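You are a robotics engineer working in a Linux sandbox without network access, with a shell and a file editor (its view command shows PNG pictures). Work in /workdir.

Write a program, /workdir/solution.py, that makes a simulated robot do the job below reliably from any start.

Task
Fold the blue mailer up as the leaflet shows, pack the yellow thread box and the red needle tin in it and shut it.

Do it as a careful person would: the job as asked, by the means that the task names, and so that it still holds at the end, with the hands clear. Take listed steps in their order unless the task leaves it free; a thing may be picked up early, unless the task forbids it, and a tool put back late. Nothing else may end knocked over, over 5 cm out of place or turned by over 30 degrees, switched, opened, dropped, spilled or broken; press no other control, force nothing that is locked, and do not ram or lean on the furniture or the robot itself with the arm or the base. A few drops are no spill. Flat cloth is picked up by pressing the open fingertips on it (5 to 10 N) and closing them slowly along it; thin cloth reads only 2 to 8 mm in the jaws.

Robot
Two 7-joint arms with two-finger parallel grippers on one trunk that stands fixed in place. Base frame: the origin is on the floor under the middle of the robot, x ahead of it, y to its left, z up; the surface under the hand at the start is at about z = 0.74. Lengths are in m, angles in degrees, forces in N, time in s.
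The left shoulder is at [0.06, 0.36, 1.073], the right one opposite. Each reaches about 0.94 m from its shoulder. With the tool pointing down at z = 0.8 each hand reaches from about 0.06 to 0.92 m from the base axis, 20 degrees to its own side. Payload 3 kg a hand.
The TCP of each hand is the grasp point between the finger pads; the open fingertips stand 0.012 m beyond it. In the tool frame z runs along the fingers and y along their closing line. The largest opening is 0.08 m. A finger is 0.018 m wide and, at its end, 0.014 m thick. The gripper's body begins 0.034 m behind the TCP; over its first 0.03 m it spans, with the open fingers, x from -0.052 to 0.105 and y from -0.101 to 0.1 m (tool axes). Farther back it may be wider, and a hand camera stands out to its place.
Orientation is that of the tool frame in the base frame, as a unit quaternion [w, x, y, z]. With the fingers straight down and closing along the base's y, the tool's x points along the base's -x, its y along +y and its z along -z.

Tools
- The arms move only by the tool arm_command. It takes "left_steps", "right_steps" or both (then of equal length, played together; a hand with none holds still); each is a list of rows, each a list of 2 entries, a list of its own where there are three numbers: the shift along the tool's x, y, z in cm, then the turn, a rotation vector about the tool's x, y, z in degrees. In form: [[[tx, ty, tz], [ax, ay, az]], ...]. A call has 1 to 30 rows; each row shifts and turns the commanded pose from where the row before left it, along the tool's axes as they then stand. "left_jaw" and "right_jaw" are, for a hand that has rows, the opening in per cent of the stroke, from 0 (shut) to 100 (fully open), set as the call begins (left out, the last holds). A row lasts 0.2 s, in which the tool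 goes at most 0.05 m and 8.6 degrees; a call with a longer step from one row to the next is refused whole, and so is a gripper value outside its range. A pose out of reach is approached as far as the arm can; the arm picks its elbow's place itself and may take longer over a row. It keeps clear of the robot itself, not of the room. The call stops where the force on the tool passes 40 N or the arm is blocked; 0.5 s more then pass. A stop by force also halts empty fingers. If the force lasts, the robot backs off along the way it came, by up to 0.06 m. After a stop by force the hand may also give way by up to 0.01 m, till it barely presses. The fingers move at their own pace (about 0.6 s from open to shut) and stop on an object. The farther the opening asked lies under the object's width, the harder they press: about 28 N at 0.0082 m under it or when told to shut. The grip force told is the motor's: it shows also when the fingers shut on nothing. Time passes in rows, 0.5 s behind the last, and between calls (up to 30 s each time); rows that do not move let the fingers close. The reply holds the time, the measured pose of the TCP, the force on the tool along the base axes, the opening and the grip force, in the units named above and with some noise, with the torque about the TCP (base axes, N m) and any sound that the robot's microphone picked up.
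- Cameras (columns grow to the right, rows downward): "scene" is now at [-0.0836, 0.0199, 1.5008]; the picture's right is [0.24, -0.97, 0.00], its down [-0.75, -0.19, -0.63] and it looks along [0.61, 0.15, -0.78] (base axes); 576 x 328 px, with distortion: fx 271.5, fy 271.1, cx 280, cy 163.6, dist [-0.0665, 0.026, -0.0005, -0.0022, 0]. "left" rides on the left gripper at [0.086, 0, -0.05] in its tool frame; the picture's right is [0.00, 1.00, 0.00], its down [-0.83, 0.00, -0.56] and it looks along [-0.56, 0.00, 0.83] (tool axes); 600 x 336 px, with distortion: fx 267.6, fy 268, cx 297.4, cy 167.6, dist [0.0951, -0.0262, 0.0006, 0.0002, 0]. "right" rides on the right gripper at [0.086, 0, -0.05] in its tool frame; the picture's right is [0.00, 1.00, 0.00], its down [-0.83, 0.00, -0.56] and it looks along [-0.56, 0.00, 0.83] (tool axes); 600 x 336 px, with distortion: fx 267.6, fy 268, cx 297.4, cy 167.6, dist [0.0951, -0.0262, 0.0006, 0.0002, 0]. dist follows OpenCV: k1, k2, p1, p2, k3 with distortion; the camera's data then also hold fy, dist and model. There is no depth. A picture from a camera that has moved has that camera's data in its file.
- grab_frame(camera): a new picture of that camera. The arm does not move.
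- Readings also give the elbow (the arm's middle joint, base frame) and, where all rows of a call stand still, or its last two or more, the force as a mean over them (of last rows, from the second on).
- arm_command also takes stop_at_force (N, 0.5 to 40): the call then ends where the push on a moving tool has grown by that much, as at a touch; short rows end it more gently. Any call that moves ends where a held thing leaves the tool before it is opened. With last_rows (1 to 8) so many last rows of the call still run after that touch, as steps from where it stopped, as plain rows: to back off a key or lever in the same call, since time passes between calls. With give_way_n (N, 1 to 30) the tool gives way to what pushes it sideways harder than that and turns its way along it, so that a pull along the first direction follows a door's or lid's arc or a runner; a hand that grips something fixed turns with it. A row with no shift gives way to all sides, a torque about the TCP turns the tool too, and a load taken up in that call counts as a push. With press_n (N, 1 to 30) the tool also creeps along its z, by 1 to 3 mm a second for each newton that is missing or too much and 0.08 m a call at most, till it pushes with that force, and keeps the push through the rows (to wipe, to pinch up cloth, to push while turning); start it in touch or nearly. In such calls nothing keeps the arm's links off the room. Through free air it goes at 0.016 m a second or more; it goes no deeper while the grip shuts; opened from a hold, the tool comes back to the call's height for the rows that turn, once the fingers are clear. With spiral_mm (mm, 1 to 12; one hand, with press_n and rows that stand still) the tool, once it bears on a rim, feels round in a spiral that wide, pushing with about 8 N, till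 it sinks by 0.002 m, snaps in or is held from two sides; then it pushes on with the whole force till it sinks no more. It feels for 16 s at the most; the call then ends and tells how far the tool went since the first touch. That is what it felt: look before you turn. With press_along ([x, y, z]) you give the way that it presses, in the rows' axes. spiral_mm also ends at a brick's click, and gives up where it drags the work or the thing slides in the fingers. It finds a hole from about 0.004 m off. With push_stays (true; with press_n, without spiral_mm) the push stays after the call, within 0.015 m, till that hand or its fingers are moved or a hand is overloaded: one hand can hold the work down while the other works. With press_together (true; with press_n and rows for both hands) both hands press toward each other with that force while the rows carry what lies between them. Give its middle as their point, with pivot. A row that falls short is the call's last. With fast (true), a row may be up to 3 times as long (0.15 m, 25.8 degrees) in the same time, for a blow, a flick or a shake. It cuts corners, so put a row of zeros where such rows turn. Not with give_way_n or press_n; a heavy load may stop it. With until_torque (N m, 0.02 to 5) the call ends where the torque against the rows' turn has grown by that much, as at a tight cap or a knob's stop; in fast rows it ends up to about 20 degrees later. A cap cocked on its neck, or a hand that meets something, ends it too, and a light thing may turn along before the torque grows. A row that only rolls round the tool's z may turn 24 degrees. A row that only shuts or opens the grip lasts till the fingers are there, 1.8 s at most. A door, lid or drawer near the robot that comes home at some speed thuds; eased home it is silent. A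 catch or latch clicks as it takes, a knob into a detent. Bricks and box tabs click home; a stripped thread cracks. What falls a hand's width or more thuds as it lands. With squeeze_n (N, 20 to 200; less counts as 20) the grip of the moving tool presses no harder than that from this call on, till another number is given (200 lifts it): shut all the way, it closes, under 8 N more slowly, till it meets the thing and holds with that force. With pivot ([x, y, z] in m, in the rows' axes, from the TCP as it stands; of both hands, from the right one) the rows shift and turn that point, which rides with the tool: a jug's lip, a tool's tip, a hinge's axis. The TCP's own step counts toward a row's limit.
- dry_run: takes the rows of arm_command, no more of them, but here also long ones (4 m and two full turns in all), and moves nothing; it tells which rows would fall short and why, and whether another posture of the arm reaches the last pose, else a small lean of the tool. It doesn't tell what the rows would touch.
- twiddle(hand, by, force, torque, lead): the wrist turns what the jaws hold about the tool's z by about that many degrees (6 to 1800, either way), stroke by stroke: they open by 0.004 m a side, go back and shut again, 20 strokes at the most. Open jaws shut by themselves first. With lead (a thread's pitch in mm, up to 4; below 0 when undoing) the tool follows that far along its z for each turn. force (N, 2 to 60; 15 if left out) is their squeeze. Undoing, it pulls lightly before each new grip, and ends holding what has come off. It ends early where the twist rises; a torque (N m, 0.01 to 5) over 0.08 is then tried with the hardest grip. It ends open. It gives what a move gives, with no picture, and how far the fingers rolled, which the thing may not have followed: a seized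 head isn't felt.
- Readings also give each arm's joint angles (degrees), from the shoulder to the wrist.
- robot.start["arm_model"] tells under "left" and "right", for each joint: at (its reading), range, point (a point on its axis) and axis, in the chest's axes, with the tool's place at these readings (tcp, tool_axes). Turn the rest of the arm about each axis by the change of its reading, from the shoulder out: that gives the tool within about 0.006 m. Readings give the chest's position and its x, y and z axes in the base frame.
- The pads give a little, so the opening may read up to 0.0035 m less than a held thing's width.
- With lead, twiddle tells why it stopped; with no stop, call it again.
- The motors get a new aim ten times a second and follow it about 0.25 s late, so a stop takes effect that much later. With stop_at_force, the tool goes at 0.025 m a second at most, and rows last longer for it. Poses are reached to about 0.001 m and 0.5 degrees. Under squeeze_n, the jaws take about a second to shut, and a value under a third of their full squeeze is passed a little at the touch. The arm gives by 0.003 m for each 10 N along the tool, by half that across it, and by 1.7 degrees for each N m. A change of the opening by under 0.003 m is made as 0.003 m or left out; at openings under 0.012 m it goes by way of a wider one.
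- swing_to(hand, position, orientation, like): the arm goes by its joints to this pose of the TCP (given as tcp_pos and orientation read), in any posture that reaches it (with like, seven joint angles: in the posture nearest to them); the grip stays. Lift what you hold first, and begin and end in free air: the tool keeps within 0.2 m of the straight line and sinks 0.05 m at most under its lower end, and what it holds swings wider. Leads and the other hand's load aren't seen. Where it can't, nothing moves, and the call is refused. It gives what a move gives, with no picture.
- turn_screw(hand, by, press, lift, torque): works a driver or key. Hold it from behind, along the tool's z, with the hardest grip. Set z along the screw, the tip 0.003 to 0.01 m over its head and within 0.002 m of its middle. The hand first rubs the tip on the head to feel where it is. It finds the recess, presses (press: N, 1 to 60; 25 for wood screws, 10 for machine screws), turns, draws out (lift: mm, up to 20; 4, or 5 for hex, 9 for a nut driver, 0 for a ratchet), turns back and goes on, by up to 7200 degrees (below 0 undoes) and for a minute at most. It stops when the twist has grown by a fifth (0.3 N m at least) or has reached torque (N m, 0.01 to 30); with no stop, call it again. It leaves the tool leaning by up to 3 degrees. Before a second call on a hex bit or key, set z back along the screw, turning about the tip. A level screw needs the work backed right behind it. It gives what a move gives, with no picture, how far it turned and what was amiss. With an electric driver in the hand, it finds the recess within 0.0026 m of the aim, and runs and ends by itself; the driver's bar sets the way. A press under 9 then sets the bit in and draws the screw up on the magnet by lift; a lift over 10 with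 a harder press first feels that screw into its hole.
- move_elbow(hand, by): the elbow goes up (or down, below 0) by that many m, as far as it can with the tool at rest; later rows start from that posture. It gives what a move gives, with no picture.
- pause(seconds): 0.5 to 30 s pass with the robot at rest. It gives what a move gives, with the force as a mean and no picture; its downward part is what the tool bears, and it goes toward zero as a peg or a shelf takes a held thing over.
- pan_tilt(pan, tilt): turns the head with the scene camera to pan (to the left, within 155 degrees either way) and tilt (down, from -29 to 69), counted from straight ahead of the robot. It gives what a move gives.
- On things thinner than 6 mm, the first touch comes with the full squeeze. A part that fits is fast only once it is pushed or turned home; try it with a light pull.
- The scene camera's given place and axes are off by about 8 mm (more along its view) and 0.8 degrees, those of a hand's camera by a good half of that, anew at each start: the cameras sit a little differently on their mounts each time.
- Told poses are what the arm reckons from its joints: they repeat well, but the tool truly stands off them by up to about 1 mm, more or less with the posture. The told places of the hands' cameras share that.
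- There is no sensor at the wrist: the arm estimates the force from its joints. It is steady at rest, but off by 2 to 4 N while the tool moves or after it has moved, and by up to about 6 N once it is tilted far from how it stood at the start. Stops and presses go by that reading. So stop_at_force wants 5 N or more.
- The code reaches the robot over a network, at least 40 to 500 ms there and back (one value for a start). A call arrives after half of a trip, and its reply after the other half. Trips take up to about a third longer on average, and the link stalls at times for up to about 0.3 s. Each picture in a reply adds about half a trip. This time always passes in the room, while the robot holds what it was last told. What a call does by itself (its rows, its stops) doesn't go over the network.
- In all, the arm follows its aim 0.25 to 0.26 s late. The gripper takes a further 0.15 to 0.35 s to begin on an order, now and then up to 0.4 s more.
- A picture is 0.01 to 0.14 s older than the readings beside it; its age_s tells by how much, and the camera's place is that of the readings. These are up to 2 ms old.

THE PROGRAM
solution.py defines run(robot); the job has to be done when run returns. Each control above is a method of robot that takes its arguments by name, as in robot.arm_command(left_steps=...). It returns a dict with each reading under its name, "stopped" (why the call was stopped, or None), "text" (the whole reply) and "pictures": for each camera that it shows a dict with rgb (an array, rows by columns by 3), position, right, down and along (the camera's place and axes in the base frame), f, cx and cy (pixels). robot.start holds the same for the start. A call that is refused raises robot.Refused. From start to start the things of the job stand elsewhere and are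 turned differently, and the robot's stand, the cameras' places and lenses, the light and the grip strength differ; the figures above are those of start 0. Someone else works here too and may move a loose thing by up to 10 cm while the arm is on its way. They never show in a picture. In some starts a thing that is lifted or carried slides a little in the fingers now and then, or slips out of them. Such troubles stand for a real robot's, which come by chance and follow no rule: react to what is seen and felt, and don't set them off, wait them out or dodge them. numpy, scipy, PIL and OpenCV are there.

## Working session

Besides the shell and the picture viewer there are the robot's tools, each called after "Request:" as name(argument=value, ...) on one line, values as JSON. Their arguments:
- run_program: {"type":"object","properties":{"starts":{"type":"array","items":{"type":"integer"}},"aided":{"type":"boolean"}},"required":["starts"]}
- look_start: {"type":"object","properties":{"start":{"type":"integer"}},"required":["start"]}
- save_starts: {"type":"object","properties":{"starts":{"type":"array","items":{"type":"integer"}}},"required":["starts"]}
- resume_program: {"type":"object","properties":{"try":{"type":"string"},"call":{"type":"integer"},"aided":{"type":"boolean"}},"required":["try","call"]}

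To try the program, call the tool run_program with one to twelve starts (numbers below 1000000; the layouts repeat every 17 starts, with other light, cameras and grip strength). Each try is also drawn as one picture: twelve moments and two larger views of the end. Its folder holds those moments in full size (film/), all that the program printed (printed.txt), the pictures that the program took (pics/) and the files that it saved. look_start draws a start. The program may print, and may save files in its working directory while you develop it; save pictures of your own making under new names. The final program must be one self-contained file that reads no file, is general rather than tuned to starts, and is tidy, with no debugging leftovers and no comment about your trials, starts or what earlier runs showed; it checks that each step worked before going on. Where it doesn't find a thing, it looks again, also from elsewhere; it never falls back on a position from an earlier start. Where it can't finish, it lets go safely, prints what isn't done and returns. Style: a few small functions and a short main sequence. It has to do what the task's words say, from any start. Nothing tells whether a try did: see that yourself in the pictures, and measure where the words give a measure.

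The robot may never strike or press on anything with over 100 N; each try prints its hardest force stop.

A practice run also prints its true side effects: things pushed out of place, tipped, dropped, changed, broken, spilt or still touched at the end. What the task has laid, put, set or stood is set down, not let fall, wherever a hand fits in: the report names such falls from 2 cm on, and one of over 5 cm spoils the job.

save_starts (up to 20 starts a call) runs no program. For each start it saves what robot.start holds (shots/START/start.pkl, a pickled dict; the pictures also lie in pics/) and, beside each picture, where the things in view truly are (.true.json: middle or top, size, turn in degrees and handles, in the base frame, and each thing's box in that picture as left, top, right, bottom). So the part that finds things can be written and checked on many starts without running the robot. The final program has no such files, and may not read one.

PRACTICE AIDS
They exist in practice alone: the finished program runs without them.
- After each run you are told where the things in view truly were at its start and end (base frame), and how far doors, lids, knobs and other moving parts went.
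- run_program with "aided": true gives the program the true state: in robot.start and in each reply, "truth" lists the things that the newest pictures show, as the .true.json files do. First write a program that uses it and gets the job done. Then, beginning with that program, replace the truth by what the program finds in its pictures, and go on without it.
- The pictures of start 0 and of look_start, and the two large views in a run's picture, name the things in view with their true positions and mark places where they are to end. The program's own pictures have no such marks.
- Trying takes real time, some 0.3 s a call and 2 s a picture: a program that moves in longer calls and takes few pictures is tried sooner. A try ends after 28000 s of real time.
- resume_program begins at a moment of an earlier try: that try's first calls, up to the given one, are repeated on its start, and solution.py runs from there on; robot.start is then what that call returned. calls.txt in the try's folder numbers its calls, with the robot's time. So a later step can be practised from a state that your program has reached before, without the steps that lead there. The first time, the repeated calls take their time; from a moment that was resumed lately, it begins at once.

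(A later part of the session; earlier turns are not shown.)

```bash
cd /workdir && sed -n 305,325p job.py; cat eyes.py; cat devlog.py
```

```text
    job.folds["outer", side] = 46


def curl_flap(job, side):
    """One finger curls the side flap over the ears; the other ends outside the wall."""
    way = [on_side(job.box, side, w + 46.5, z, 20) for w, z in
           ((125, 113), (125, 65), (85, 77), (50, 95), (15, 105), (-10, 107), (-35, 102), (-50, 91), (-58, 76))]
    job.arms.go("right", [fork(job.box, side, 38, 170, 110, 30), way[0]], gap=66, step=30)
    job.arms.elbow_up("right")
    job.arms.go("right", way[1:2], step=30)
    job.arms.go("right", way[2:], step=10)


def prop_lid(job):
    """The left hand leaves the front wall and pushes the back wall upright by the lid's wing."""
    box, axes = job.box, tool(90, 15, 50)

    def at(back, up=-22):
        return box.pose((-WALL + 38 - 167 * cos(back), 108, 167 * sin(back) + up), axes)

    job.arms.grip("left", 40)


# ---------------------------------------------------------------- seeing

class View:
    """One picture, freed of distortion. mount is the shift and turn by which its camera sits off."""

    def __init__(self, picture, mount):
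        self.lens = np.array([[picture["f"], 0, picture["cx"]], [0, picture["fy"], picture["cy"]], [0, 0, 1]])
        self.rgb, whole = (cv2.undistort(image.astype(np.float32), self.lens, np.array(picture["dist"], float))
                           for image in (picture["rgb"], np.ones(picture["rgb"].shape[:2])))
        self.inside = cv2.erode(whole, np.ones((9, 9)), borderValue=0) > 0.99
        self.place, self.mount = 1000 * np.array(picture["position"]), mount
        self.axes = np.column_stack([picture[key] for key in ("right", "down", "along")])
        red, _, blue = cv2.split(self.rgb)
        self.off_card = edge_distance(blue / 2 - red, blue - 1.9 * red > -15)

    def pixels(self, points):
        local = ((points - self.place) @ self.axes - self.mount[:3]) @ turn(self.mount[3:], 1)
        return local[..., :2] / np.maximum(local[..., 2:], 10) * np.diag(self.lens)[:2] + self.lens[:2, 2]

    def sample(self, image, points):
        """The image's values where these points of the room appear."""
        return map_coordinates(image, np.moveaxis(self.pixels(points)[..., ::-1], -1, 0), order=1, mode="nearest")

    def on_level(self, pixels, height):
        """The places at a height over the table that these pixels show."""
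        rays = np.c_[pixels, np.ones(len(pixels))] @ np.linalg.inv(self.lens).T @ (self.axes @ turn(self.mount[3:], 1)).T
        eye = self.place + self.axes @ self.mount[:3]
        return eye + rays * (TABLE + height - eye[2]) / np.minimum(rays[:, 2:], -0.05)

    def log_colours(self):
        return cv2.split(np.log(cv2.GaussianBlur(self.rgb, (3, 3), 0) + 12))


def edge_distance(tone, rough):
    """Signed distance in pixels from a region's edge, taken where the tone is halfway between its two sides."""
    rough, ring = cv2.medianBlur(rough.astype(np.uint8), 3), np.ones((3, 3))
    inner, outer = (cv2.GaussianBlur(tone * core, (0, 0), 3) / (cv2.GaussianBlur(core, (0, 0), 3) + 1e-6)
                    for core in (cv2.erode(mask, ring).astype(np.float32) for mask in (rough, 1 - rough)))
    share = np.clip((tone - outer) / np.maximum(inner - outer, 10), cv2.erode(rough, ring), cv2.dilate(rough, ring, iterations=2))
    fine = (cv2.resize(share, None, fx=3, fy=3) > 0.5).astype(np.uint8)
    outside, within = (np.clip(cv2.distanceTransform(mask, cv2.DIST_L2, 5) - 0.5, 0, 900) for mask in (1 - fine, fine))
    return cv2.resize(outside - within, tone.shape[::-1], interpolation=cv2.INTER_AREA) / 3


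def silhouette(view, box, folds):
    """The points of each panel's border that the camera should see against something other than card."""
    placed, faces, world, facing = placed_panels(folds), {}, {}, {}
    mask = np.zeros(view.inside.shape, np.uint8)
    for name, points in BORDERS.items():
        axes, offset = placed[name]
        over = (box.local(view.place) - offset) @ axes[:, 2] - CARD / 2
        faces[name] = np.c_[points, np.full(len(points), CARD * (over > 0))]
        world[name] = box.world(faces[name] @ axes.T + offset)
        facing[name] = abs(over) > 0.25 * np.linalg.norm(view.place - world[name].mean(0))
        cv2.fillPoly(mask, [np.round(16 * view.pixels(world[name])).astype(np.int32)], 1, shift=4)
    depth = cv2.distanceTransform(cv2.morphologyEx(mask, cv2.MORPH_CLOSE, np.ones((5, 5))), cv2.DIST_L2, 3)
    rim = (view.inside & (depth < 2)).astype(np.float32)
    return {name: faces[name][facing[name] & (view.sample(rim, world[name]) > 0.7)] for name in faces}


def misses(views, box, folds, outlines=None):
    """By how many pixels each point of the mailer's outline misses the card's edge in the pictures."""
    outlines = outlines or [silhouette(view, box, folds) for view in views]
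    return np.concatenate([view.sample(view.off_card, box.world(in_place(points, folds)))
                           for view, points in zip(views, outlines)])


def agreement(views, box, folds):
    return np.sum(np.clip(1.5 - abs(misses(views, box, folds)) / 3, -0.4, 1))


def share_on_edge(views, box, folds):
    hits = abs(misses(views, box, folds)) < 1.5
    return hits.sum() / max(len(hits), 300)


def fit_mailer(views, box, folds, free=(), mounts=()):
    """Shifts the mailer, bends its free creases and, if asked, corrects camera mounts till its outline matches."""
    first = np.r_[box.x, box.y, box.yaw, [folds.get(name, 0) for name in free], np.zeros(6 * len(mounts))]
    spread = np.r_[10, 10, 4, np.full(len(free), 4.0), np.tile([1, 1, 4, 0.3, 0.3, 0.3], len(mounts))]

    def unpack(values):
        for mount, correction in zip(mounts, values[3 + len(free):].reshape(-1, 6)):
            mount[:] = correction
        return Frame(*values[:3]), {**folds, **dict(zip(free, values[3:]))}

    def residuals(values, outlines, scale):
        """Misses count less and less beyond the scale, so that hidden edges don't pull."""
        miss = misses(views, *unpack(values), outlines)
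        return np.r_[np.sign(miss) * np.sqrt(np.log1p((miss / scale) ** 2)), (values - first) / spread]

    values = first
    for scale in (10, 4, 1.5, 0.8) if mounts else (4, 1.5, 0.8):
        outlines = [silhouette(view, *unpack(values)) for view in views]
        values = least_squares(residuals, values, args=(outlines, scale), x_scale=spread, ftol=1e-3, max_nfev=25).x
    return unpack(values)


def read_folds(views, box, folds, creases):
    """Tries each crease through its whole swing; another angle has to look clearly better than the expected one."""
    for name in creases:
        trials = [folds] + [{**folds, name: angle} for angle in range(-6, 115, 6)]
        folds = max(trials, key=lambda trial: agreement(views, box, trial) + 15 * (trial is trials[0]))
    return folds


def best_place(clues, guess, reach, swing, step):
    """The best place on a grid round a guess, and its score. A clue is (view, image, points that it rates)."""
    shifts = np.mgrid[-reach:reach + 1:step, -reach:reach + 1:step, 0:1].reshape(3, -1).T
    found = []
    for yaw in guess.yaw + np.linspace(-swing, swing, 2 * int(np.ceil(swing / step)) + 1):
        frame = Frame(guess.x, guess.y, yaw)
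        score = sum(view.sample(image, frame.world(points) + shifts[:, None]).mean(1) for view, image, points in clues)
        found.append((score.max(), *(frame.origin + shifts[score.argmax()])[:2], yaw))
    return Frame(*max(found)[1:]), max(found)[0]


def search_mailer(views, box, folds, reach, swing):
    """The place round a guess where the mailer's outline and its inside best match the pictures."""
    middles = in_place({name: np.c_[(points[::16] + points.mean(0)) / 2, np.ones(len(points[::16]))]
                        for name, points in BORDERS.items()}, folds)
    clues = []
    for view in views:
        outline = in_place(silhouette(view, box, folds), folds)
        if len(outline) > 120:
            clues += [(view, -np.minimum(abs(view.off_card), 10), outline[::4]), (view, -np.clip(view.off_card, 0, 10), middles)]
    return best_place(clues, box, reach, swing, 8)[0] if clues else box


def find_leaflet(view, near):
    """Where the leaflet's stand shows grey against the table, or None."""
    _, green, blue = view.log_colours()
    tone = np.clip(abs(green - blue), 0.05, 0.2) / 0.15

    def edge(out):
        half = [(-96 - out, 210 + out, 0), (96, 210 + out, 0), (-33 - 0.44 * out, 210 + out, 265 + 0.9 * out)]
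        return border(half + [(u, -v, z) for u, v, z in half[::-1]], 20)

    for margin, grid in ((14, (320, 0, 14)), (6, (21, 6, 3))):
        near, contrast = best_place([(view, tone, edge(margin)), (view, -tone, edge(-margin))], near, *grid)
    return near if contrast > 0.12 else None


def find_item(view, item, near, reach, least=0.85):
    """Where the item lies flat with at least this share of its length and width in view, or None."""
    red, green, blue = view.log_colours()
    hue = item.hue * (2 * green - red - blue)
    mask = ((hue - np.median(hue[view.inside]) > 0.38) & (red > blue) & view.inside).astype(np.uint8)
    mask = cv2.morphologyEx(cv2.morphologyEx(mask, cv2.MORPH_CLOSE, np.ones((5, 5))), cv2.MORPH_OPEN, np.ones((3, 3)))
    half = np.array([item.length, item.width]) / 2
    for patch in sorted(cv2.findContours(mask, cv2.RETR_EXTERNAL, cv2.CHAIN_APPROX_NONE)[0], key=cv2.contourArea, reverse=True):
        (x, y), sides, yaw = cv2.minAreaRect(view.on_level(patch[:, 0], CARD + item.height)[:, :2].astype(np.float32))
        place, shares = Frame(x, y, (yaw + 90 * (sides[0] < sides[1]) + 30) % 180 - 30), np.sort(sides)[::-1] / half / 2
        if np.hypot(x - near.x, y - near.y) < reach and least < shares.min() and shares.max() < 1.5:
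            # The side faces widen the patch toward the camera, so its far edges are the ones to go by.
            return place.shifted(*np.clip(place.local(view.place)[:2] / half, -1, 1) * half * (1 - shares))
    return None


# ---- dev logging
import pickle, time, traceback
np.set_printoptions(precision=1,suppress=True,linewidth=220)
LOG=open('log.txt','w'); JLOG=open('joints.txt','w')
def log(*a): print(*a,file=LOG,flush=True)
SHORT={'front wall':'F','back wall':'B','lid':'Lid','tuck flap':'Tuck','left front ear':'fe-','right front ear':'fe+','left back ear':'be-','right back ear':'be+','left outer wall':'O-','left wall top':'T-','left inner wall':'I-','right outer wall':'O+','right wall top':'T+','right inner wall':'I+','left lid wing':'W-','right lid wing':'W+'}
class Spy:
    def __init__(s,robot):
        s.r=robot; s.start=robot.start; s.Refused=robot.Refused; s.n=0; s.job=None; s.things={}; s.pics={}; s.cpu=time.process_time()
        if 'left_tcp_pos' not in s.start: s.start=robot.pause(seconds=0.5); s.n+=1
    def __getattr__(s,name):
        def call(**k):
            r=getattr(s.r,name)(**k); s.n+=1
            if name=='grab_frame':
                s.things.update({t['name']:t for t in r.get('truth',[])}); s.pics[k['camera']]=r['pictures'][k['camera']]
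            elif name in ('arm_command','swing_to','move_elbow'):
                o=f'{s.n:3d} {r["time_s"]:4.0f}s'+('' if name=='arm_command' else ' '+name); fr=s.job.box or Frame(0,0)
                for h in HANDS:
                    if h+'_steps' in k or k.get('hand')==h or np.linalg.norm(r[h+'_wrist_force'])>6:
                        w,x,y,z=r[h+'_orientation']; A=Rotation.from_quat([x,y,z,w]).as_matrix()
                        tip=fr.local(1000*np.array(r[h+'_tcp_pos'])+12*A[:,2]); f=np.array(r[h+'_wrist_force'])@fr.axes
                        o+=f" {h[0].upper()} {tip[0]:.1f},{tip[1]:.1f},{tip[2]:.1f} f{f[0]:.0f},{f[1]:.0f},{f[2]:.0f} g{r[h+'_finger_gap']*1000:.1f}"
                        if name!='arm_command': o+=f" j3 {r[h+'_joint angles'][2]:.0f}"
                    JLOG.write(f"{s.n} {h} "+' '.join(map(str,r[h+'_joint angles']))+'\n'); JLOG.flush()
                ex=[l[:150] for l in r['text'].split('\n') if l.split(':')[0] not in r and 'joints allow' not in l and l.strip() and not l.startswith('truth')]
                log(o,*ex,r.get('heard') or '',('STOP '+r['stopped'].replace('the force on the tool ','').replace('(the readings are from after the stop)','').split('; the commanded')[0][11:]) if r['stopped'] else '')
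            return r
        return call
def truth_line(spy,box):
    T=spy.things; m=T.get('blue mailer'); o=''
    if m and box: o=f"true {box.local(np.array(m['centre'])*1000)} dyaw {(m['yaw']-90-box.yaw+180)%360-180:.1f} "
    ang={SHORT[k[12:]]:t['now'] for k,t in T.items() if 'now' in t and k[12:] in SHORT}
    return o+' '.join(f'{k}={ang[k]:.0f}' for k in SHORT.values() if k in ang and abs(ang[k])>1.5)
def nice(name): return name if isinstance(name,str) else name[0]+'%+d'%name[1]
_look=Job.look; _share=share_on_edge; SH=[0]
def share_on_edge(*a): SH[0]=_share(*a); return SH[0]
def look(job,*creases,**k):
    spy=job.robot; spy.things={}; before=(job.box.x,job.box.y,job.box.yaw),dict(job.folds); t=time.process_time(); moved=None
    try:
        moved=_look(job,*creases,**k); return moved
    finally:
        pickle.dump(dict(pics=spy.pics,things=spy.things,before=before,creases=creases,k=k,mounts=job.mounts),open(f'v{spy.n:03d}_look.pkl','wb'))
        log(f'{spy.n:3d} LOOK ({job.box.x:.0f},{job.box.y:.0f},{job.box.yaw:.0f}) moved {moved and round(moved,1)} share {SH[0]:.2f} cpu {time.process_time()-t:.1f}',*(f'{nice(c)}={job.fold(c):.0f}' for c in creases),'|',truth_line(spy,job.box))
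Job.look=look
_find_item=find_item; SPY=[None]
def find_item(view,item,near,*a,**k):
    p=_find_item(view,item,near,*a,**k); spy=SPY[0]; t=spy.things.get('yellow thread box' if item.hue>0 else 'red needle tin')
    pickle.dump(dict(pics={'left':spy.pics['left']},things=spy.things,mounts=spy.job.mounts),open(f'v{spy.n:03d}_item.pkl','wb'))
    log(f'{spy.n:3d} ITEM',item.name,p and f'({p.x:.0f},{p.y:.0f},{p.yaw:.0f})',t and p and f"true {p.local(1000*np.array(t['centre']))} dyaw {(t['yaw']-p.yaw+45)%90-45:.0f}")
    return p
def traced(fn):
    def g(job,*a,**k):
        log('==',fn.__name__,*(getattr(x,'name',x) for x in a))
        try: r=fn(job,*a,**k)
        except (Trouble,job.robot.Refused) as e: log('TROUBLE',str(e)[:160]); raise
        except Exception: log(traceback.format_exc()); raise
        if r is not None and not isinstance(r,Frame): log('  ->',r)
        if fn.__name__=='survey':
            L=job.robot.things.get('mailer leaflet'); log(f'box ({job.box.x:.0f},{job.box.y:.0f},{job.box.yaw:.0f})',truth_line(job.robot,job.box),f'leaflet ({job.leaflet.x:.0f},{job.leaflet.y:.0f})',L and L['centre'],f'share {SH[0]:.2f}')
        return r
    g.__name__=fn.__name__; return g
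for _n in 'bring_near take_front_wall hold_front fold_ear raise_flap curl_flap prop_lid pinch_wall click_home pick_up hold_offset hold_rim back_up start_over let_go'.split():
    globals()[_n]=traced(globals()[_n])
STEPS=[(n,traced(s),*a) for n,s,*a in STEPS]
_init=Job.__init__
def init(job,robot): _init(job,robot); robot.job=job
Job.__init__=init
_run=run
def run(robot):
    SPY[0]=Spy(robot); _run(SPY[0])
```

```bash
cd /workdir && ls runs/071_start13; head -5 runs/071_start13/joints.txt; cat clear.py; grep -n "pack\|block\|short" runs/071_start13/log.txt | head -40
```

```text
calls.txt
film
film.png
joints.txt
log.txt
pics
printed.txt
solution.py
v013_item.pkl
v015_item.pkl
v019_look.pkl
v025_look.pkl
v042_look.pkl
v058_look.pkl
v062_look.pkl
v068_look.pkl
v078_look.pkl
v082_look.pkl
v087_look.pkl
v107_look.pkl
v140_look.pkl
v144_look.pkl
v151_look.pkl
v170_look.pkl
v194_look.pkl
v196_item.pkl
v198_item.pkl
v206_look.pkl
v236_look.pkl
v238_item.pkl
v240_item.pkl
2 left 17.2 10.1 3.8 106.5 -0.7 63.3 21.3
2 right 7.7 -6.9 2.4 134.3 0.5 52.5 -0.6
3 left 19.9 30.2 17.6 80.0 -9.0 71.2 -51.8
3 right 7.6 -6.9 2.4 134.3 0.4 52.4 -0.3
7 left 19.9 30.2 17.5 80.0 -9.1 71.3 -51.8
"""Leaflet clearance from the real joint readings of a run."""
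import sys,glob,numpy as np,model as M,dev,fake
from scipy.spatial import cKDTree
for a in sys.argv[1:]:
    d=glob.glob(f'runs/{a}*')[0]; n=int(d.split('start')[1])%17; L=dev.truth(n).get('mailer leaflet'); L=(L['centre'],L['yaw']) if L else fake.LEAF[n]
    tree=cKDTree(M.leaflet_pts(*L)); out=[]
    for l in open(d+'/joints.txt'):
        k,h,*j=l.split(); j=list(map(float,j)); S=M.spheres(h,j,.08); F=M.frames(h,j)
        g=[1000*M.cloud_gap(tree,S[p]) for p in ('arm','body')]
        if min(g)<25: out.append(f'{k}{h[0]}:{g[0]:.0f}/{g[1]:.0f} elbow z{1000*F[3][2,3]:.0f}')
    print(a,*out,sep='; ')
183:== pack thread box
198:209  441s L 3.0,38.8,99.4 f-1,-0,2 g44.5  STOP row 5 (left hand): the arm was blocked (forearm on something outside)
202:210  445s L 3.5,38.9,73.2 f-1,-1,0 g44.5  STOP row 11 (left hand): the arm was blocked (forearm on something outside)
205:213  452s L 4.7,36.7,156.8 f-0,-1,2 g54.5  STOP row 1 (left hand): the arm was blocked (forearm on something outside)
210:TROUBLE the left hand fell short
220:TROUBLE the left hand fell short
233:== pack thread box
240:TROUBLE the left hand fell short
241:TROUBLE the left hand fell short
```

```bash
cd /workdir && sed -n 135,215p runs/071_start13/log.txt | cut -c1-190; grep " left " runs/071_start13/joints.txt | awk '$1>=138 && $1<=216' | awk '{k=$3" "$5; if(k!=p)print; p=k}'; python clear.py 071_start13
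```

```text
148  316s L 61.7,-61.8,33.5 f-1,1,3 g2.9  
151 LOOK (733,-62,180) moved 1.9 share 0.69 cpu 0.5 back=88 | true [ 0.6 -2.8  2. ] dyaw 0.1 F=90 B=88 fe-=90 fe+=-5 be-=90 O-=90 T-=82 I-=98
152  324s R 130.3,195.2,49.4 f-3,-2,-2 g79.9  
== fold_ear 1 1
153  325s R 135.5,137.1,27.3 f-3,2,-0 g79.9  
154  332s R 88.5,75.8,18.5 f-4,-0,0 g79.9  
155  333s R 88.5,75.8,18.6 f-4,0,-0 g79.9  
156  336s R 68.5,174.3,26.8 f-2,1,-1 g79.9  
== fold_ear 1 -1
157  338s R -44.6,140.0,26.2 f-1,-0,-2 g57.1  
158  345s R -4.4,76.1,17.4 f1,1,-1 g56.7  
159  346s R -4.4,76.1,17.4 f1,1,-1 g56.7  
160  348s R 14.0,175.3,26.7 f-3,1,-1 g57.1  
== raise_flap 1
161  350s R 81.4,245.4,8.9 f-3,-0,-1 g79.9  
162  352s L 47.0,-61.2,68.0 f3,-1,-1 g2.9  
163  354s L 46.3,-65.8,68.2 f5,-7,2 g2.9 R 79.1,215.8,24.9 f-4,8,-1 g79.9  
164  356s L 61.9,-61.4,33.8 f-0,-1,3 g2.9  
165  358s R 80.6,149.3,68.8 f-1,4,-4 g79.9  
166  362s R 81.1,97.7,81.2 f-1,3,-2 g79.9  
167  365s R 80.7,235.4,49.2 f-1,2,-2 g79.9  
170 LOOK (735,-64,180) moved 3.8 share 0.67 cpu 0.5 outer+1=46 | true [ 1.9 -3.5  2. ] dyaw -0.2 F=90 B=88 fe+=86 be-=90 be+=84 O-=90 T-=82 I-=98 O+=45
== curl_flap 1
171  370s R 37.9,266.6,111.3 f-0,-2,-1 g66.1  
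172  371s move_elbow R 37.8,266.9,111.6 f-1,-1,-0 g66.1 j3 -23  
173  372s R 38.1,267.1,63.2 f-1,1,-1 g66.1  
174  377s R 39.2,84.0,75.0 f-1,0,0 g65.9  
175  380s R 39.6,88.0,40.8 f-2,-2,3 g66.1  
176  382s L 63.6,-64.5,33.6 f-1,-1,2 g39.8  
177  384s L 24.3,-218.6,301.5 f-1,1,3 g39.8  
== pinch_wall 1
178  385s R 39.9,87.5,31.6 f-2,-3,3 g46.3  
179  387s R 39.5,92.8,24.9 f0,-1,4 g27.2  
180  390s R 39.3,95.8,38.4 f-1,-1,-0 g9.7  
181  392s R 39.3,95.7,26.4 f1,-1,4 g9.4  
== lock_wall 1
== click_home 1
182  394s R 39.3,95.8,26.4 f-1,-1,1 g13.1  
183  396s R 15.4,94.8,25.8 f-0,0,0 g13.1  
184  398s R 15.2,94.5,20.9 f0,0,2 g13.1 click, click STOP row 8 (right hand): changed by as much as was asked
185  400s R 15.2,94.5,20.8 f0,0,2 g9.4  
186  402s R 14.8,96.6,20.8 f-0,1,4 g10.6  
187  406s R 14.1,94.3,19.7 f3,1,15 g14.6  
188  408s R 14.8,95.9,29.9 f0,-3,-0 g14.6  
189  410s R 14.9,95.9,29.8 f0,-3,-0 g49.7  
190  411s R 15.2,96.4,109.3 f0,-1,-4 g49.7  
191  414s R 49.7,183.5,249.7 f-2,-1,-1 g49.7  
194 LOOK (738,-64,181) moved 3.6 share 0.83 cpu 0.9 lid=3 tuck=-0 | true [1.8 0.7 1. ] dyaw -0.8 F=90 fe+=90 be+=90 O-=90 T-=82 O+=90 T+=90 I+=90
== pack thread box
== pick_up thread box
195  418s L 37.1,-255.4,220.2 f-0,-0,0 g79.7  
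196 ITEM thread box (697,161,16) true [-1.4  2.8 14. ] dyaw 1
197  421s L 38.0,-225.7,104.2 f-2,1,2 g79.7  
198 ITEM thread box (693,160,16) true [ 3.1  1.7 14. ] dyaw 1
199  423s L 41.9,-225.7,48.8 f2,0,2 g79.7  
200  425s L 42.2,-225.7,14.1 f-0,1,2 g79.7  
201  428s L 42.3,-225.6,14.1 f0,2,1 g44.5  
202  435s L 20.4,0.3,99.8 f0,-1,2 g44.5  
203  436s L 7.0,38.6,92.5 f-0,1,2 g44.5  
206 LOOK (738,-64,179) moved 2.5 share 0.59 cpu 0.4 | true [2.3 0.9 1. ] dyaw 0.7 F=90 B=89 fe-=90 fe+=90 O-=90 T-=82 I-=98 O+=90 T+=90 I+=90
== hold_offset thread box
  -> 1.0
208  439s L 1.5,36.5,91.9 f1,1,2 g44.5  
209  441s L 3.0,38.8,99.4 f-1,-0,2 g44.5  STOP row 5 (left hand): the arm was blocked (forearm on something outside)
TROUBLE the thread box does not go into the box
== start_over
== let_go
210  445s L 3.5,38.9,73.2 f-1,-1,0 g44.5  STOP row 11 (left hand): the arm was blocked (forearm on something outside)
211  447s L 3.5,39.0,73.5 f0,-1,-0 g54.5  
212  449s L 9.4,38.2,133.3 f-0,0,3 g54.5  
213  452s L 4.7,36.7,156.8 f-0,-1,2 g54.5  STOP row 1 (left hand): the arm was blocked (forearm on something outside)
214  454s R 50.4,184.8,249.8 f-0,-0,-1 g59.6  
215  455s R 50.8,185.1,309.9 f1,-0,-2 g59.6  
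216  456s R 50.8,185.0,309.6 f2,-1,-1 g59.6  
217  458s L 5.2,36.3,251.9 f-1,1,1 g54.5  
TROUBLE the left hand fell short
== start_over
== let_go
218  460s L 5.5,36.4,251.7 f-2,-0,0 g64.4  
219  460s L 5.8,36.3,254.4 f-0,0,-1 g64.4  
220  462s L 7.6,34.9,259.2 f1,-1,3 g64.4  
141 left 2.7 42.0 25.5 100.7 6.9 32.3 -74.4
145 left -11.1 48.6 40.9 100.4 -15.6 33.1 -60.2
146 left -13.6 50.5 43.8 100.0 -20.4 33.9 -57.2
147 left -7.5 57.7 39.3 95.0 -22.5 30.1 -56.2
153 left -7.5 57.8 39.4 95.0 -22.5 30.2 -56.5
154 left -7.6 57.8 39.4 95.0 -22.6 30.3 -56.8
156 left -7.5 57.8 39.4 95.0 -22.5 30.3 -56.6
158 left -7.5 57.7 39.2 95.1 -22.4 30.0 -56.1
160 left -7.5 57.8 39.3 95.0 -22.5 30.2 -56.5
161 left -7.5 57.8 39.4 95.0 -22.5 30.3 -56.6
162 left -5.8 63.6 43.2 75.6 -13.9 58.3 -58.8
163 left -5.9 63.3 43.0 75.6 -14.2 58.6 -59.1
164 left -7.0 57.7 39.0 94.9 -22.0 30.0 -56.4
166 left -7.0 57.6 38.9 94.9 -22.0 30.1 -56.4
167 left -6.9 57.6 38.9 94.7 -22.0 30.2 -56.5
172 left -6.9 57.6 38.8 94.8 -22.0 30.2 -56.4
173 left -6.9 57.6 38.9 94.7 -22.0 30.3 -56.4
174 left -6.8 57.6 38.8 94.7 -22.0 30.2 -56.3
177 left -11.5 28.9 36.5 86.9 -17.8 69.9 -32.3
178 left -11.4 28.9 36.5 86.9 -17.9 69.9 -32.4
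195 left -18.4 30.5 39.0 98.6 -22.1 58.7 -61.7
197 left -20.7 49.0 45.7 94.4 -37.6 57.1 -125.4
199 left -18.6 53.6 42.2 94.3 -40.5 52.5 -124.5
200 left -17.0 57.1 39.9 92.9 -42.1 50.0 -124.0
201 left -16.9 57.1 39.9 92.9 -42.1 50.0 -124.0
202 left 26.0 57.5 11.8 63.4 -14.5 57.2 40.3
203 left 30.8 71.9 11.2 37.7 -13.8 68.0 39.3
208 left 31.1 74.6 11.1 32.7 -13.7 70.0 37.6
209 left 31.7 71.2 8.6 37.8 -11.3 67.5 37.3
210 left 31.7 72.1 8.1 40.3 -11.5 63.6 37.9
212 left 31.2 63.4 8.4 47.5 -11.1 65.2 38.3
213 left 12.2 76.1 63.7 43.0 -65.4 78.8 50.3
071_start13; 64l:43/22 elbow z1194; 65l:43/22 elbow z1193; 69l:44/23 elbow z1193; 70l:44/23 elbow z1193; 71l:44/22 elbow z1192; 73l:44/22 elbow z1192; 74l:44/23 elbow z1192; 99l:25/77 elbow z1175; 100l:23/77 elbow z1175; 101l:24/95 elbow z1106; 102l:23/95 elbow z1105; 103l:24/95 elbow z1105; 104l:24/95 elbow z1105; 108l:24/95 elbow z1105; 109l:24/95 elbow z1105; 110l:24/95 elbow z1105; 111l:24/95 elbow z1105; 112l:24/95 elbow z1106; 113l:24/95 elbow z1106; 208l:13/100 elbow z1079; 213l:5/100 elbow z1113; 214l:5/100 elbow z1113; 215l:5/100 elbow z1113; 216l:5/100 elbow z1113; 241l:1/100 elbow z1073; 242l:1/100 elbow z1073
```

```bash
cd /workdir && cat check.py; cat fake.py; cat model.py | head -120
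```

```text
"""Kinematic dry check of solution.py with vision stubbed."""
import sys,os,fake,types,numpy as np,model as M
from multiprocessing import Pool
def load():
    m=types.ModuleType('sol'); exec(compile(open('solution.py').read(),'solution.py','exec'),m.__dict__); return m
class F2(fake.Fake):
    def selfmove(s,h,j,d):
        F=M.frames(h,j); G=np.array(F[:7]); Jm=(np.c_[np.cross(G[:,:3,2],F[-1][:3,3]-G[:,:3,3]),G[:,:3,2]]*M.sgn(h)[:,None]).T
        n=np.linalg.svd(Jm)[2][-1]; n*=np.sign(n[2]-n[0]); j=j+d*n; j[2]/=.96; return M.ik(h,j,*s.cmd[h])[0]
    def move_elbow(s,hand,by):
        j=s.j[hand]; z=lambda j:M.frames(hand,j)[3][2,3]
        for _ in range(60):
            k=max((s.selfmove(hand,j,d) for d in (3,-3)),key=z)
            if z(k)<=z(j): break
            j=k
        s.j[hand]=j; return s.reply()
    def swing_to(s,hand,position,orientation,like):
        j=s.j[hand]; goal=j[2]+(like[2]-j[2])*.38
        for _ in range(80):
            if j[2]>goal: break
            j=s.selfmove(hand,j,2)
        s.j[hand]=j; return s.reply()
    def reply(s):
        r=super().reply(); r['heard']='click'
        for h in ('left','right'): r[h+'_finger_force']=0
        return r
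def one(n):
    m=load(); f=F2(n); T=f.T; ml=T['blue mailer']
    m.expect=lambda c,t: None
    def survey(job):
        job.box=box=m.Frame(1000*ml['centre'][0],1000*ml['centre'][1],(ml['yaw']-90+70)%360-70); job.leaflet=m.Frame(1000*f.L[0][0],1000*f.L[0][1])
        for left,right in (((90,230,300),(190,110,270)),((70,170,270),(280,170,270))):
            job.watch('right',*right,box.shifted(-60)); job.watch('left',*left,box.shifted(-60))
    def look(job,*a,**k):
        job.box=m.Frame(job.box.x,job.box.y,(job.box.yaw+60)%360-60); return 0
    def find_item(view,item,near,reach,least=0):
        t=T.get('yellow thread box' if item.hue>0 else 'red needle tin')
        if not t: return m.Frame(1000*f.L[0][0]+245,1000*f.L[0][1]+50,0)
        yaw=t['yaw']+(0 if t['size'][0]>t['size'][1] else 90)
        return m.Frame(1000*t['centre'][0],1000*t['centre'][1],(yaw+30)%180-30)
    m.Job.look=look; m.Job.views=lambda job,*c:[None]; m.find_item=find_item; m.hold_offset=lambda job,item:0
    m.STEPS[0]=('find',survey)
    for name in 'hold_x bring_near take_front_wall hold_front fold_ear raise_flap curl_flap prop_lid pinch_wall click_home pick_up is_packed hold_rim leave_rim back_up'.split():
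        def wrap(fn,name=name):
            def g(job,*a):
                old=f.stage; f.stage=old.split('/')[0]+'/'+name; r=fn(job,*a); f.stage=old; return r
            return g
        if hasattr(m,name): setattr(m,name,wrap(getattr(m,name)))
    job=m.Job(f)
    if 'box' in sys.argv:
        ac=f.arm_command; last=[None]
        def cmd(**k):
            key=(job.box,str(job.folds))
            if job.box and key!=last[0]: last[0]=key; f.set_box(job.box,job.folds)
            return ac(**k)
        f.arm_command=cmd
    for _,step,*args in m.STEPS:
        f.stage=step.__name__+''.join(str(a if isinstance(a,int) else a.hue) for a in args)
        step(job,*args)
    if 'recover' in sys.argv: f.stage='start_over'; m.start_over(job)
    if 'where' in sys.argv:
        for k,w in f.where.items():
            if f.res[k[0]][k[1]+'box']<5: print(k,round(f.res[k[0]][k[1]+'box']),'box',w[0],'tool',w[1],'tip',w[2])
    return n,f.res,f.t
if __name__=='__main__':
    S=[int(a) for a in sys.argv[1:] if a.isdigit()] or [0,4,5,7,10,12,13]
    with Pool(2) as p: R=p.map(one,S)
    fake.summary({n:r for n,r,t in R},'all' in sys.argv); print('time',R[0][2])
"""Runs a program on the kinematic stand-in and reports clearances per stage."""
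import numpy as np, sys, cv2
from scipy.spatial.transform import Rotation as Rot
from scipy.spatial import cKDTree
import model as M, dev, core
_pts={}
def panel_pts(name):
    if name not in _pts:
        poly=np.array(core.PANELS[name][3],np.float32); lo,hi=poly.min(0),poly.max(0)
        G=[(u,v) for u in np.linspace(lo[0],hi[0],int((hi[0]-lo[0])/5)+2) for v in np.linspace(lo[1],hi[1],int((hi[1]-lo[1])/5)+2) if cv2.pointPolygonTest(poly,(float(u),float(v)),True)>-.5]
        _pts[name]=np.c_[G,np.full(len(G),1.5)]
    return _pts[name]
def box_cloud(frame,angles,skip=()):
    pl=core.placed_panels(angles)
    return np.vstack([frame.world(panel_pts(n)@pl[n][0].T+pl[n][1]) for n in core.PANELS if n not in skip])/1000
LEAF={1:([.37,.18],90),9:([.34,.18],90)}
class Fake:
    class Refused(Exception): pass
    def __init__(s,n):
        s.start=dev.start(n); s.T=dev.truth(n); s.j={h:np.array(s.start[h+'_joint angles']) for h in core.HANDS}
        s.cmd={h:(M.frames(h,s.j[h])[-1][:3,3],M.frames(h,s.j[h])[-1][:3,:3]) for h in core.HANDS}
        s.g={h:.08 for h in core.HANDS}; L=s.T.get('mailer leaflet'); s.L=(L['centre'],L['yaw']) if L else LEAF[n]
        s.leaf=cKDTree(M.leaflet_pts(*s.L)); s.res={}; s.where={}; s.stage='start'; s.t=0; s.box=None; s.sph={h:M.spheres(h,s.j[h],.08) for h in core.HANDS}
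    def note(s,k,v):
        d=s.res.setdefault(s.stage,{})
        if v<d.get(k,1e9):
            d[k]=v; hs=[h for h in core.HANDS if k=='hands' or h[0].upper()==k[0]]
            d['@'+k]=' '.join('[%d,%d,%d]'%tuple(1000*(s.cmd[h][0]-[s.L[0][0],s.L[0][1],.74])) for h in hs)
    def set_box(s,frame,angles,skip=()): s.frame=frame; s.box=cKDTree(box_cloud(frame,angles,skip))
    def arm_command(s,**k):
        hs=[h for h in core.HANDS if h+'_steps' in k]; N=len(k[hs[0]+'_steps']); assert N<=30
        for h in hs:
            if h+'_jaw' in k: s.g[h]=k[h+'_jaw']*.0008; assert 0<=k[h+'_jaw']<=100
        acc=0
        for i in range(N):
            for h in hs:
                t,a=k[h+'_steps'][i]; assert np.linalg.norm(t)<=5 and np.linalg.norm(a)<=8.6,(t,a)
                p,R=s.cmd[h]; s.cmd[h]=(p+R@np.array(t)/100,R@cv2.Rodrigues(np.radians(a))[0]); acc+=np.linalg.norm(t)*10+np.linalg.norm(a)*2
            if acc<20 and i<N-1: continue
            acc=0
            for h in hs:
                s.j[h],e=M.ik(h,s.j[h],*s.cmd[h]); S=s.sph[h]=M.spheres(h,s.j[h],s.g[h]); H=h[0].upper()
                s.note(H+'err',-e*1000); s.note(H+'lim',np.minimum(s.j[h]-M.LO,M.HI-s.j[h]).min()); s.note(H+'j4',s.j[h][3])
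                big=np.vstack([S['arm'],S['body']])
                s.note(H+'leaf',1000*M.cloud_gap(s.leaf,np.vstack([big,S['fing']]))); s.note(H+'tab',1000*((big[:,2]-big[:,3]).min()-.74))
                if s.box:
                    d,i=s.box.query(big[:,:3],distance_upper_bound=.1); d=np.minimum(d-big[:,3],.2); m=d.argmin()
                    if d[m]<.1 and d[m]*1000<s.res[s.stage].get(H+'box',1e9): s.where[s.stage,H]=(s.frame.local(1000*s.box.data[i[m]]).round(),((big[m,:3]-s.cmd[h][0])@s.cmd[h][1]*1000).round(),s.frame.local(1000*(s.cmd[h][0]+.012*s.cmd[h][1][:,2])).round())
                    s.note(H+'box',1000*d[m])
            s.note('hands',1000*M.gap(*[np.vstack([s.sph[h]['arm'],s.sph[h]['body'],s.sph[h]['fing'][::6]]) for h in core.HANDS]))
        s.t+=N*.2+.8; return s.reply()
    def reply(s):
        r={'stopped':None,'text':'','time_s':s.t}
        for h in core.HANDS:
            p,R=s.cmd[h]; q=Rot.from_matrix(R).as_quat()
            r.update({h+'_tcp_pos':list(p),h+'_orientation':[q[3],*q[:3]],h+'_wrist_force':[0,0,20],h+'_finger_gap':s.g[h],h+'_joint angles':list(s.j[h])})
        return r
    def pause(s,**k): return s.reply()
    def pan_tilt(s,**k): return s.reply()
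    def grab_frame(s,**k): return {}
LIMS={'err':-1,'lim':10,'j4':36,'leaf':22,'tab':7,'box':3,'hands':15}
def summary(results,all=False):
    stages=list(dict.fromkeys(st for r in results.values() for st in r))
    for st in stages:
        o=[]
        for k in dict.fromkeys(k for r in results.values() for k in r.get(st,{}) if k[0]!='@'):
            V=sorted((r[st][k],n) for n,r in results.items() if k in r.get(st,{})); v,n=V[0]; lim=LIMS[k if k=='hands' else k[1:]]
            if all or v<lim: o.append(f'{k}={v:.0f}(s{n},n{sum(a<lim for a,_ in V)}){results[n][st]["@"+k]}')
        if o: print(f'{st:12s}',*o)
"""Offline kinematic stand-in for the robot: IK, joint limits, clearances (dev only)."""
import numpy as np, pickle, cv2, functools
from scipy.spatial.transform import Rotation as Rot
from scipy.spatial import cKDTree
def dh(a,d,al,th):
    ca,sa,ct,st=np.cos(al),np.sin(al),np.cos(th),np.sin(th)
    return np.array([[ct,-st,0,a],[st*ca,ct*ca,-sa,-d*sa],[st*sa,ct*sa,ca,d*ca],[0,0,0,1]])
P=np.pi/2
DH=[(0,.333,0),(0,0,-P),(0,.316,P),(.0825,0,P),(-.0825,.384,-P),(0,0,P),(.088,0,P)]
LO=np.array([-164,-99,-164,6,-164,-33,-209.]);HI=np.array([164,99,164,174,164,179,119.])
def sgn(h): s=1 if h=='right' else -1; return np.array([s,1,s,-1,s,-1,s])
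def frames(h,j):
    q=np.radians(np.array(j)*sgn(h)+[0,0,0,0,0,180,0])
    T=np.eye(4);T[:3,3]=[.06,.36 if h=='left' else -.36,.74];out=[]
    for (a,d,al),t in zip(DH,q): T=T@dh(a,d,al,t); out.append(T)
    out.append(T@dh(0,.207,0,np.pi)); return out
def ik(h,j,p,R,it=12):
    j=np.array(j,float)
    j[2]*=.96
    for _ in range(it):
        F=frames(h,j);T=F[-1]
        e=np.r_[p-T[:3,3],0.3*cv2.Rodrigues(R@T[:3,:3].T)[0][:,0]]
        if np.linalg.norm(e)<2e-4: break
        G=np.array(F[:7]); J=(np.c_[np.cross(G[:,:3,2],T[:3,3]-G[:,:3,3]),0.3*G[:,:3,2]]*sgn(h)[:,None]).T
        for k in range(2):
            dq=np.degrees(J.T@np.linalg.solve(J@J.T+1e-4*np.eye(6),e))
            bad=((j+dq>HI)|(j+dq<[-164,-99,-164,27,-164,-33,-209]))
            if not bad.any(): break
            J[:,bad]=0
        dq*=min(1,10/max(1e-9,abs(dq).max()))
        j=np.clip(j+dq,LO,HI)
    return j,np.linalg.norm(e)
def line(a,b,r,n): return [(*(np.array(a)+(np.array(b)-a)*t),r) for t in np.linspace(0,1,n)]
LINKS={1:line([0,0,-.06],[0,0,.06],.065,3)+line([0,0,0],[0,-.2,0],.06,5),
 2:line([0,0,-.2],[0,0,-.06],.06,4)+line([.0825,0,0],[.0825,.06,0],.055,2),
 3:line([0,0,0],[0,0,.06],.055,2)+line([-.0825,.06,0],[-.0825,.12,0],.06,2),
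 4:line([0,0,-.26],[0,0.02,-.2],.057,3)+line([0,.06,-.19],[0,.09,-.06],.035,6)+line([0,.05,0],[0,.08,0],.05,2),
 5:line([0,0,0],[0,0,.01],.05,1)+line([.088,-.01,0],[.088,.04,0],.047,3)+[(.044,0,0,.045)],
 6:line([0,0,.045],[0,0,.07],.044,2)}
MIRRORED={k:np.array(S)*([1,1,-1,1] if k%2 else [1,-1,1,1]) for k,S in LINKS.items()}
def box(lo,hi,r):
    ax=[np.linspace(a+r,b-r,max(1,int(np.ceil((b-a-2*r)/(1.2*r)))+1)) for a,b in zip(lo,hi)]
    G=np.stack(np.meshgrid(*ax),-1).reshape(-1,3); return np.c_[G,np.full(len(G),r)]
BODY=np.vstack([box([-21,-101,-60],[21,101,-34],8),box([-21,-101,-112],[21,101,-50],18),box([-52,-17,-83],[-20,17,-48],5),box([-20,-90,-150],[20,90,-110],15),
   [(93,0,-66,20)],line([25,0,-92],[80,0,-70],8,6)])/1000
@functools.lru_cache(None)
def fingers(g):
    o=[]
    for s in (1,-1):
        for lo,hi in (([-9,0,-6],[9,14,12]),([-9,6,-16],[9,20,-6]),([-10,12,-34],[10,26,-16])):
            b=box(lo,hi,3); b[:,1]=s*(b[:,1]+g*500); o.append(b)
    return np.vstack(o)/1000
def spheres(h,j,g):
    F=frames(h,j);parts={}
    tf=lambda T,S:np.c_[np.array(S)[:,:3]@T[:3,:3].T+T[:3,3],np.array(S)[:,3]]
    parts['arm']=np.vstack([tf(F[k],S) for k,S in (LINKS if h=='right' else MIRRORED).items()]);parts['body']=tf(F[7],BODY);parts['fing']=tf(F[7],fingers(g))
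    return parts
from scipy.spatial.distance import cdist
def gap(A,B):
    ca,cb=A[-1,:3],B[-1,:3]
    if np.linalg.norm(ca-cb)>.6: A,B=A[:45],B[:45]
    return (cdist(A[:,:3],B[:,:3])-A[:,3:]-B[:,3]).min()
def leaflet_pts(c,yaw):
    t,y=np.meshgrid(np.linspace(0,1,30),np.linspace(-.21,.21,43))
    Q=np.stack([.096-.142*t,y,.265*t],-1).reshape(-1,3)
    return Q@Rot.from_euler('z',yaw-90,degrees=True).as_matrix().T+[c[0],c[1],.74]
def cloud_gap(tree,S): return min(.1,(tree.query(S[:,:3],distance_upper_bound=.13)[0]-S[:,3]).min())
if __name__=='__main__':
    d=pickle.load(open('shots/0/start.pkl','rb'))
    for h in ('left','right'):
        T=frames(h,d[h+'_joint angles'])[-1]; print(T.round(3),d[h+'_tcp_pos'])
    print(frames('left',[10.9, 16.6, 13.0, 112.2, 69.3, 50.5, -114.1])[-1].round(3))
```

```bash
cd /workdir && for s in 13 12 7 4 10 0; do echo "--- $s"; awk '/== pinch_wall -1/{p=1} /== roll_wall 1/{p=0} p' runs/071_start$s/log.txt | cut -c1-170 | head -24; done
```

```text
--- 13
== pinch_wall -1
119  258s R 38.9,-86.9,33.4 f-2,0,2 g46.3  
120  259s R 38.7,-91.5,27.1 f2,1,5 g26.3  
121  263s R 38.4,-94.8,40.2 f1,-0,-2 g9.2  
122  264s R 38.8,-95.0,27.9 f0,1,5 g9.2  
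== lock_wall -1
123  271s R 52.0,68.4,30.0 f2,1,-0 g9.2  
124  272s R 64.9,74.4,30.4 f1,2,-1 g9.2  
== click_home -1
125  274s R 37.5,-95.2,30.7 f-0,-2,-1 g13.0  
126  276s R 15.3,-94.7,26.4 f-1,-0,1 g13.1  
127  278s R 15.0,-94.9,22.0 f-0,-0,1 g13.3  STOP row 9 (right hand): changed by as much as was asked
128  281s R 14.8,-95.0,22.3 f0,1,2 g9.2  
129  283s R 14.5,-95.8,21.8 f-1,-3,5 g10.4  
130  287s R 13.9,-95.5,20.5 f5,1,13 g14.6 click, click 
131  288s R 15.6,-94.9,29.5 f-2,-1,-1 g14.6  
132  290s L 10.3,-539.4,260.0 f0,1,2 g79.9  
133  292s R 15.4,-95.2,29.6 f-2,-1,1 g9.5  
134  295s R 31.7,-320.6,29.4 f-0,1,-0 g9.4  
135  298s R 16.9,-95.8,29.4 f-0,1,-1 g49.3  
136  299s R 17.1,-95.1,109.4 f2,-1,-0 g49.3  
137  302s R 49.0,183.7,249.1 f-0,-2,-2 g49.3  
140 LOOK (732,-59,180) moved 27.4 share 0.88 cpu 0.8 lid=0 tuck=-0 | true [ 1.3 -0.3  1. ] dyaw 0.0 F=88 fe+=-5 O-=90 T-=82
--- 12
== pinch_wall -1
160  307s R 39.1,-87.0,34.0 f1,-2,5 g45.8  
161  308s R 39.1,-91.6,27.7 f0,-3,2 g28.4  
162  313s R 37.8,-96.0,40.2 f-0,-2,1 g13.3  
163  314s R 38.6,-96.3,28.7 f1,-3,3 g9.9  
== lock_wall -1
164  321s R 57.7,66.8,30.7 f-1,-2,1 g9.3  
165  322s R 70.0,72.4,30.4 f1,-2,0 g9.3  
== click_home -1
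166  324s R 37.3,-94.5,30.8 f-0,2,1 g13.3  
167  326s R 15.8,-95.2,26.8 f-1,3,1 g13.6  
168  328s R 15.3,-94.7,22.3 f-1,3,2 g13.6  STOP row 9 (right hand): changed by as much as was asked
169  330s R 16.2,-95.1,22.5 f-2,3,1 g9.3  
170  332s R 14.6,-96.3,22.0 f-2,2,6 g10.7  
171  336s R 14.1,-95.1,21.4 f3,4,14 g14.8 click, click 
172  337s R 15.5,-95.2,29.4 f-1,2,1 g14.8  
173  338s L 10.1,-539.7,260.1 f-0,-1,-0 g80.0  
174  340s R 15.4,-95.4,29.4 f-1,3,2 g9.3  
175  343s R 31.8,-259.1,29.5 f-1,2,1 g9.3  
176  345s R 16.1,-95.5,29.7 f-1,2,1 g49.3  
177  346s R 16.1,-94.7,110.3 f-1,3,1 g49.3  
178  349s R 48.8,184.2,249.5 f-2,2,1 g49.3  
181 LOOK (738,-60,180) moved 29.1 share 0.93 cpu 0.7 lid=0 tuck=1 | true [ 0.1 -0.1  1. ] dyaw -0.2 F=88 B=88 fe+=-6
--- 7
== pinch_wall -1
147  297s R 38.4,-86.7,33.7 f0,-0,4 g45.7  
148  299s R 39.2,-91.6,27.2 f1,-0,3 g28.1  
149  302s R 38.1,-94.5,40.6 f-0,-2,0 g9.0  
150  304s R 38.8,-94.6,29.1 f1,-1,5 g9.4  
== lock_wall -1
151  310s R 37.7,71.6,30.2 f0,-0,-1 g9.4  
== click_home -1
152  312s R 37.2,-94.7,30.4 f-0,0,-0 g14.0  
153  314s R 15.3,-94.4,27.1 f0,0,2 g14.0  
154  315s R 15.6,-94.1,27.1 f-0,1,1 g14.0  STOP row 4 (right hand): changed by as much as was asked
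155  318s R 15.6,-94.2,27.3 f-1,1,1 g9.0  
156  320s R 14.2,-96.4,27.0 f-2,-0,7 g10.4  
157  324s R 14.6,-96.3,21.4 f1,2,7 g15.5  
158  325s R 14.5,-95.6,29.1 f0,1,0 g15.5  
159  327s R 14.5,-95.7,29.1 f0,1,0 g12.6  
160  327s R 15.6,-95.3,27.7 f-1,2,1 g12.6  
161  330s R 15.0,-94.9,21.2 f-1,1,1 g12.6  STOP row 9 (right hand): changed by as much as was asked
162  332s R 15.0,-94.9,21.3 f-1,1,1 g9.4 click, click 
163  334s R 14.6,-95.8,20.9 f-0,0,8 g10.4  
164  338s R 14.5,-95.3,19.9 f2,3,16 g15.5  
165  340s R 15.6,-94.7,30.4 f-1,1,-0 g15.5  
166  341s L 9.7,-540.5,260.3 f1,-0,0 g79.9  
167  343s R 15.4,-94.9,30.3 f-1,1,0 g9.4  
--- 4
== pinch_wall -1
215  440s R 39.0,-85.7,34.0 f-0,0,3 g46.5  
216  441s R 39.2,-90.6,29.1 f-0,0,7 g30.8  
217  445s R 38.5,-93.6,41.4 f-1,-0,1 g2.8  
218  446s R 39.9,-93.7,30.9 f-4,-3,11 g2.8  
TROUBLE the side wall did not roll in
TROUBLE the side wall did not roll in
== let_go
219  448s L -45.8,342.9,299.7 f-2,-0,-1 g79.8 R 40.0,-93.7,30.8 f-4,-3,11 g2.8  
220  450s L -46.0,343.0,359.9 f-1,-1,-2 g79.8 R 40.1,-93.7,30.7 f-3,-3,11 g2.8  
221  450s L -45.2,342.9,360.1 f-1,-1,-1 g79.8 R 40.1,-93.7,30.7 f-3,-3,11 g2.8  
222  454s R 40.2,-93.4,32.0 f-1,-2,3 g39.8  
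223  455s R 53.1,-93.5,85.1 f0,-0,-0 g39.8  
224  457s R 52.8,-93.0,260.8 f-1,-0,1 g39.8  
--- 10
== pinch_wall -1
132  328s R 39.3,-86.9,34.5 f-0,3,1 g45.9  
133  329s R 38.5,-92.2,27.7 f2,5,2 g28.2  
134  334s R 39.2,-95.3,40.7 f1,2,-2 g10.1  
135  336s R 39.4,-94.6,29.2 f2,1,1 g9.3  
== lock_wall -1
136  342s R 35.0,73.7,30.7 f3,0,-2 g9.3  
== click_home -1
137  345s R 37.6,-95.1,30.8 f-3,-1,-1 g13.3  
138  347s R 15.1,-95.0,27.2 f1,-2,-1 g13.3  
139  350s R 15.2,-95.8,22.1 f-1,-1,-2 g13.3  STOP row 10 (right hand): changed by as much as was asked
140  352s R 15.2,-95.8,22.2 f-0,-1,-2 g9.2  
141  354s R 13.9,-96.2,21.7 f-1,-3,5 g10.9  
142  358s R 13.8,-94.8,20.6 f1,-1,13 g14.9 click, click 
143  360s R 15.4,-94.6,29.6 f-0,0,-1 g14.9  
144  362s L 10.5,-540.3,260.5 f-2,0,0 g79.9  
145  364s R 15.3,-94.4,29.5 f-1,0,-1 g9.5  
146  368s R 29.5,-310.0,31.3 f-2,-2,-2 g9.5  
147  370s R 14.7,-94.4,31.3 f-2,-3,-3 g49.5  
148  372s R 14.3,-93.8,109.8 f-0,-0,-1 g49.5  
149  375s R 49.4,185.1,249.0 f-1,-2,-1 g49.5  
152 LOOK (650,-105,180) moved 12.0 share 0.89 cpu 0.7 lid=1 tuck=0 | true [ 1.6 -1.   1. ] dyaw 0.2 F=88 fe+=-7 T-=84
--- 0
== pinch_wall -1
119  262s R 38.4,-87.6,33.2 f1,1,4 g46.2  
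120  263s R 38.1,-93.3,26.7 f-1,0,4 g26.2  
121  267s R 37.8,-96.1,40.2 f-0,1,2 g9.2  
122  269s R 38.4,-96.3,27.7 f-2,0,7 g9.2  
== lock_wall -1
123  276s R 41.4,71.0,30.2 f0,0,1 g9.2  
== click_home -1
124  278s R 38.4,-94.1,30.6 f0,-2,2 g13.9  
125  279s R 15.2,-95.4,26.6 f2,-2,3 g14.5  
126  282s R 14.5,-94.8,21.7 f1,-2,2 g14.6  STOP row 12 (right hand): changed by as much as was asked
127  285s R 14.6,-95.4,22.0 f-1,-1,1 g9.2  
128  286s R 15.0,-96.7,21.5 f-1,-1,8 g10.9  
129  291s R 14.5,-96.8,20.4 f4,2,16 g14.8 click, click 
130  292s R 15.8,-95.6,29.7 f-0,-2,0 g14.8  
131  294s L 10.0,-539.0,260.8 f-1,-1,2 g79.9  
132  297s R 15.6,-95.6,29.6 f-1,-1,1 g9.4  
133  298s R 10.9,-156.0,29.7 f-1,1,2 g9.4  
134  301s R 15.9,-95.1,30.0 f-1,1,2 g49.5  
135  302s R 15.8,-94.8,109.6 f-0,-1,1 g49.5  
136  305s R 48.8,185.0,248.4 f-2,-1,2 g49.5  
139 LOOK (656,-61,180) moved 26.7 share 0.92 cpu 0.7 lid=1 tuck=0 | true [-0.5 -1.7  1. ] dyaw 0.2 F=88 B=88 fe+=-6 T-=82
```

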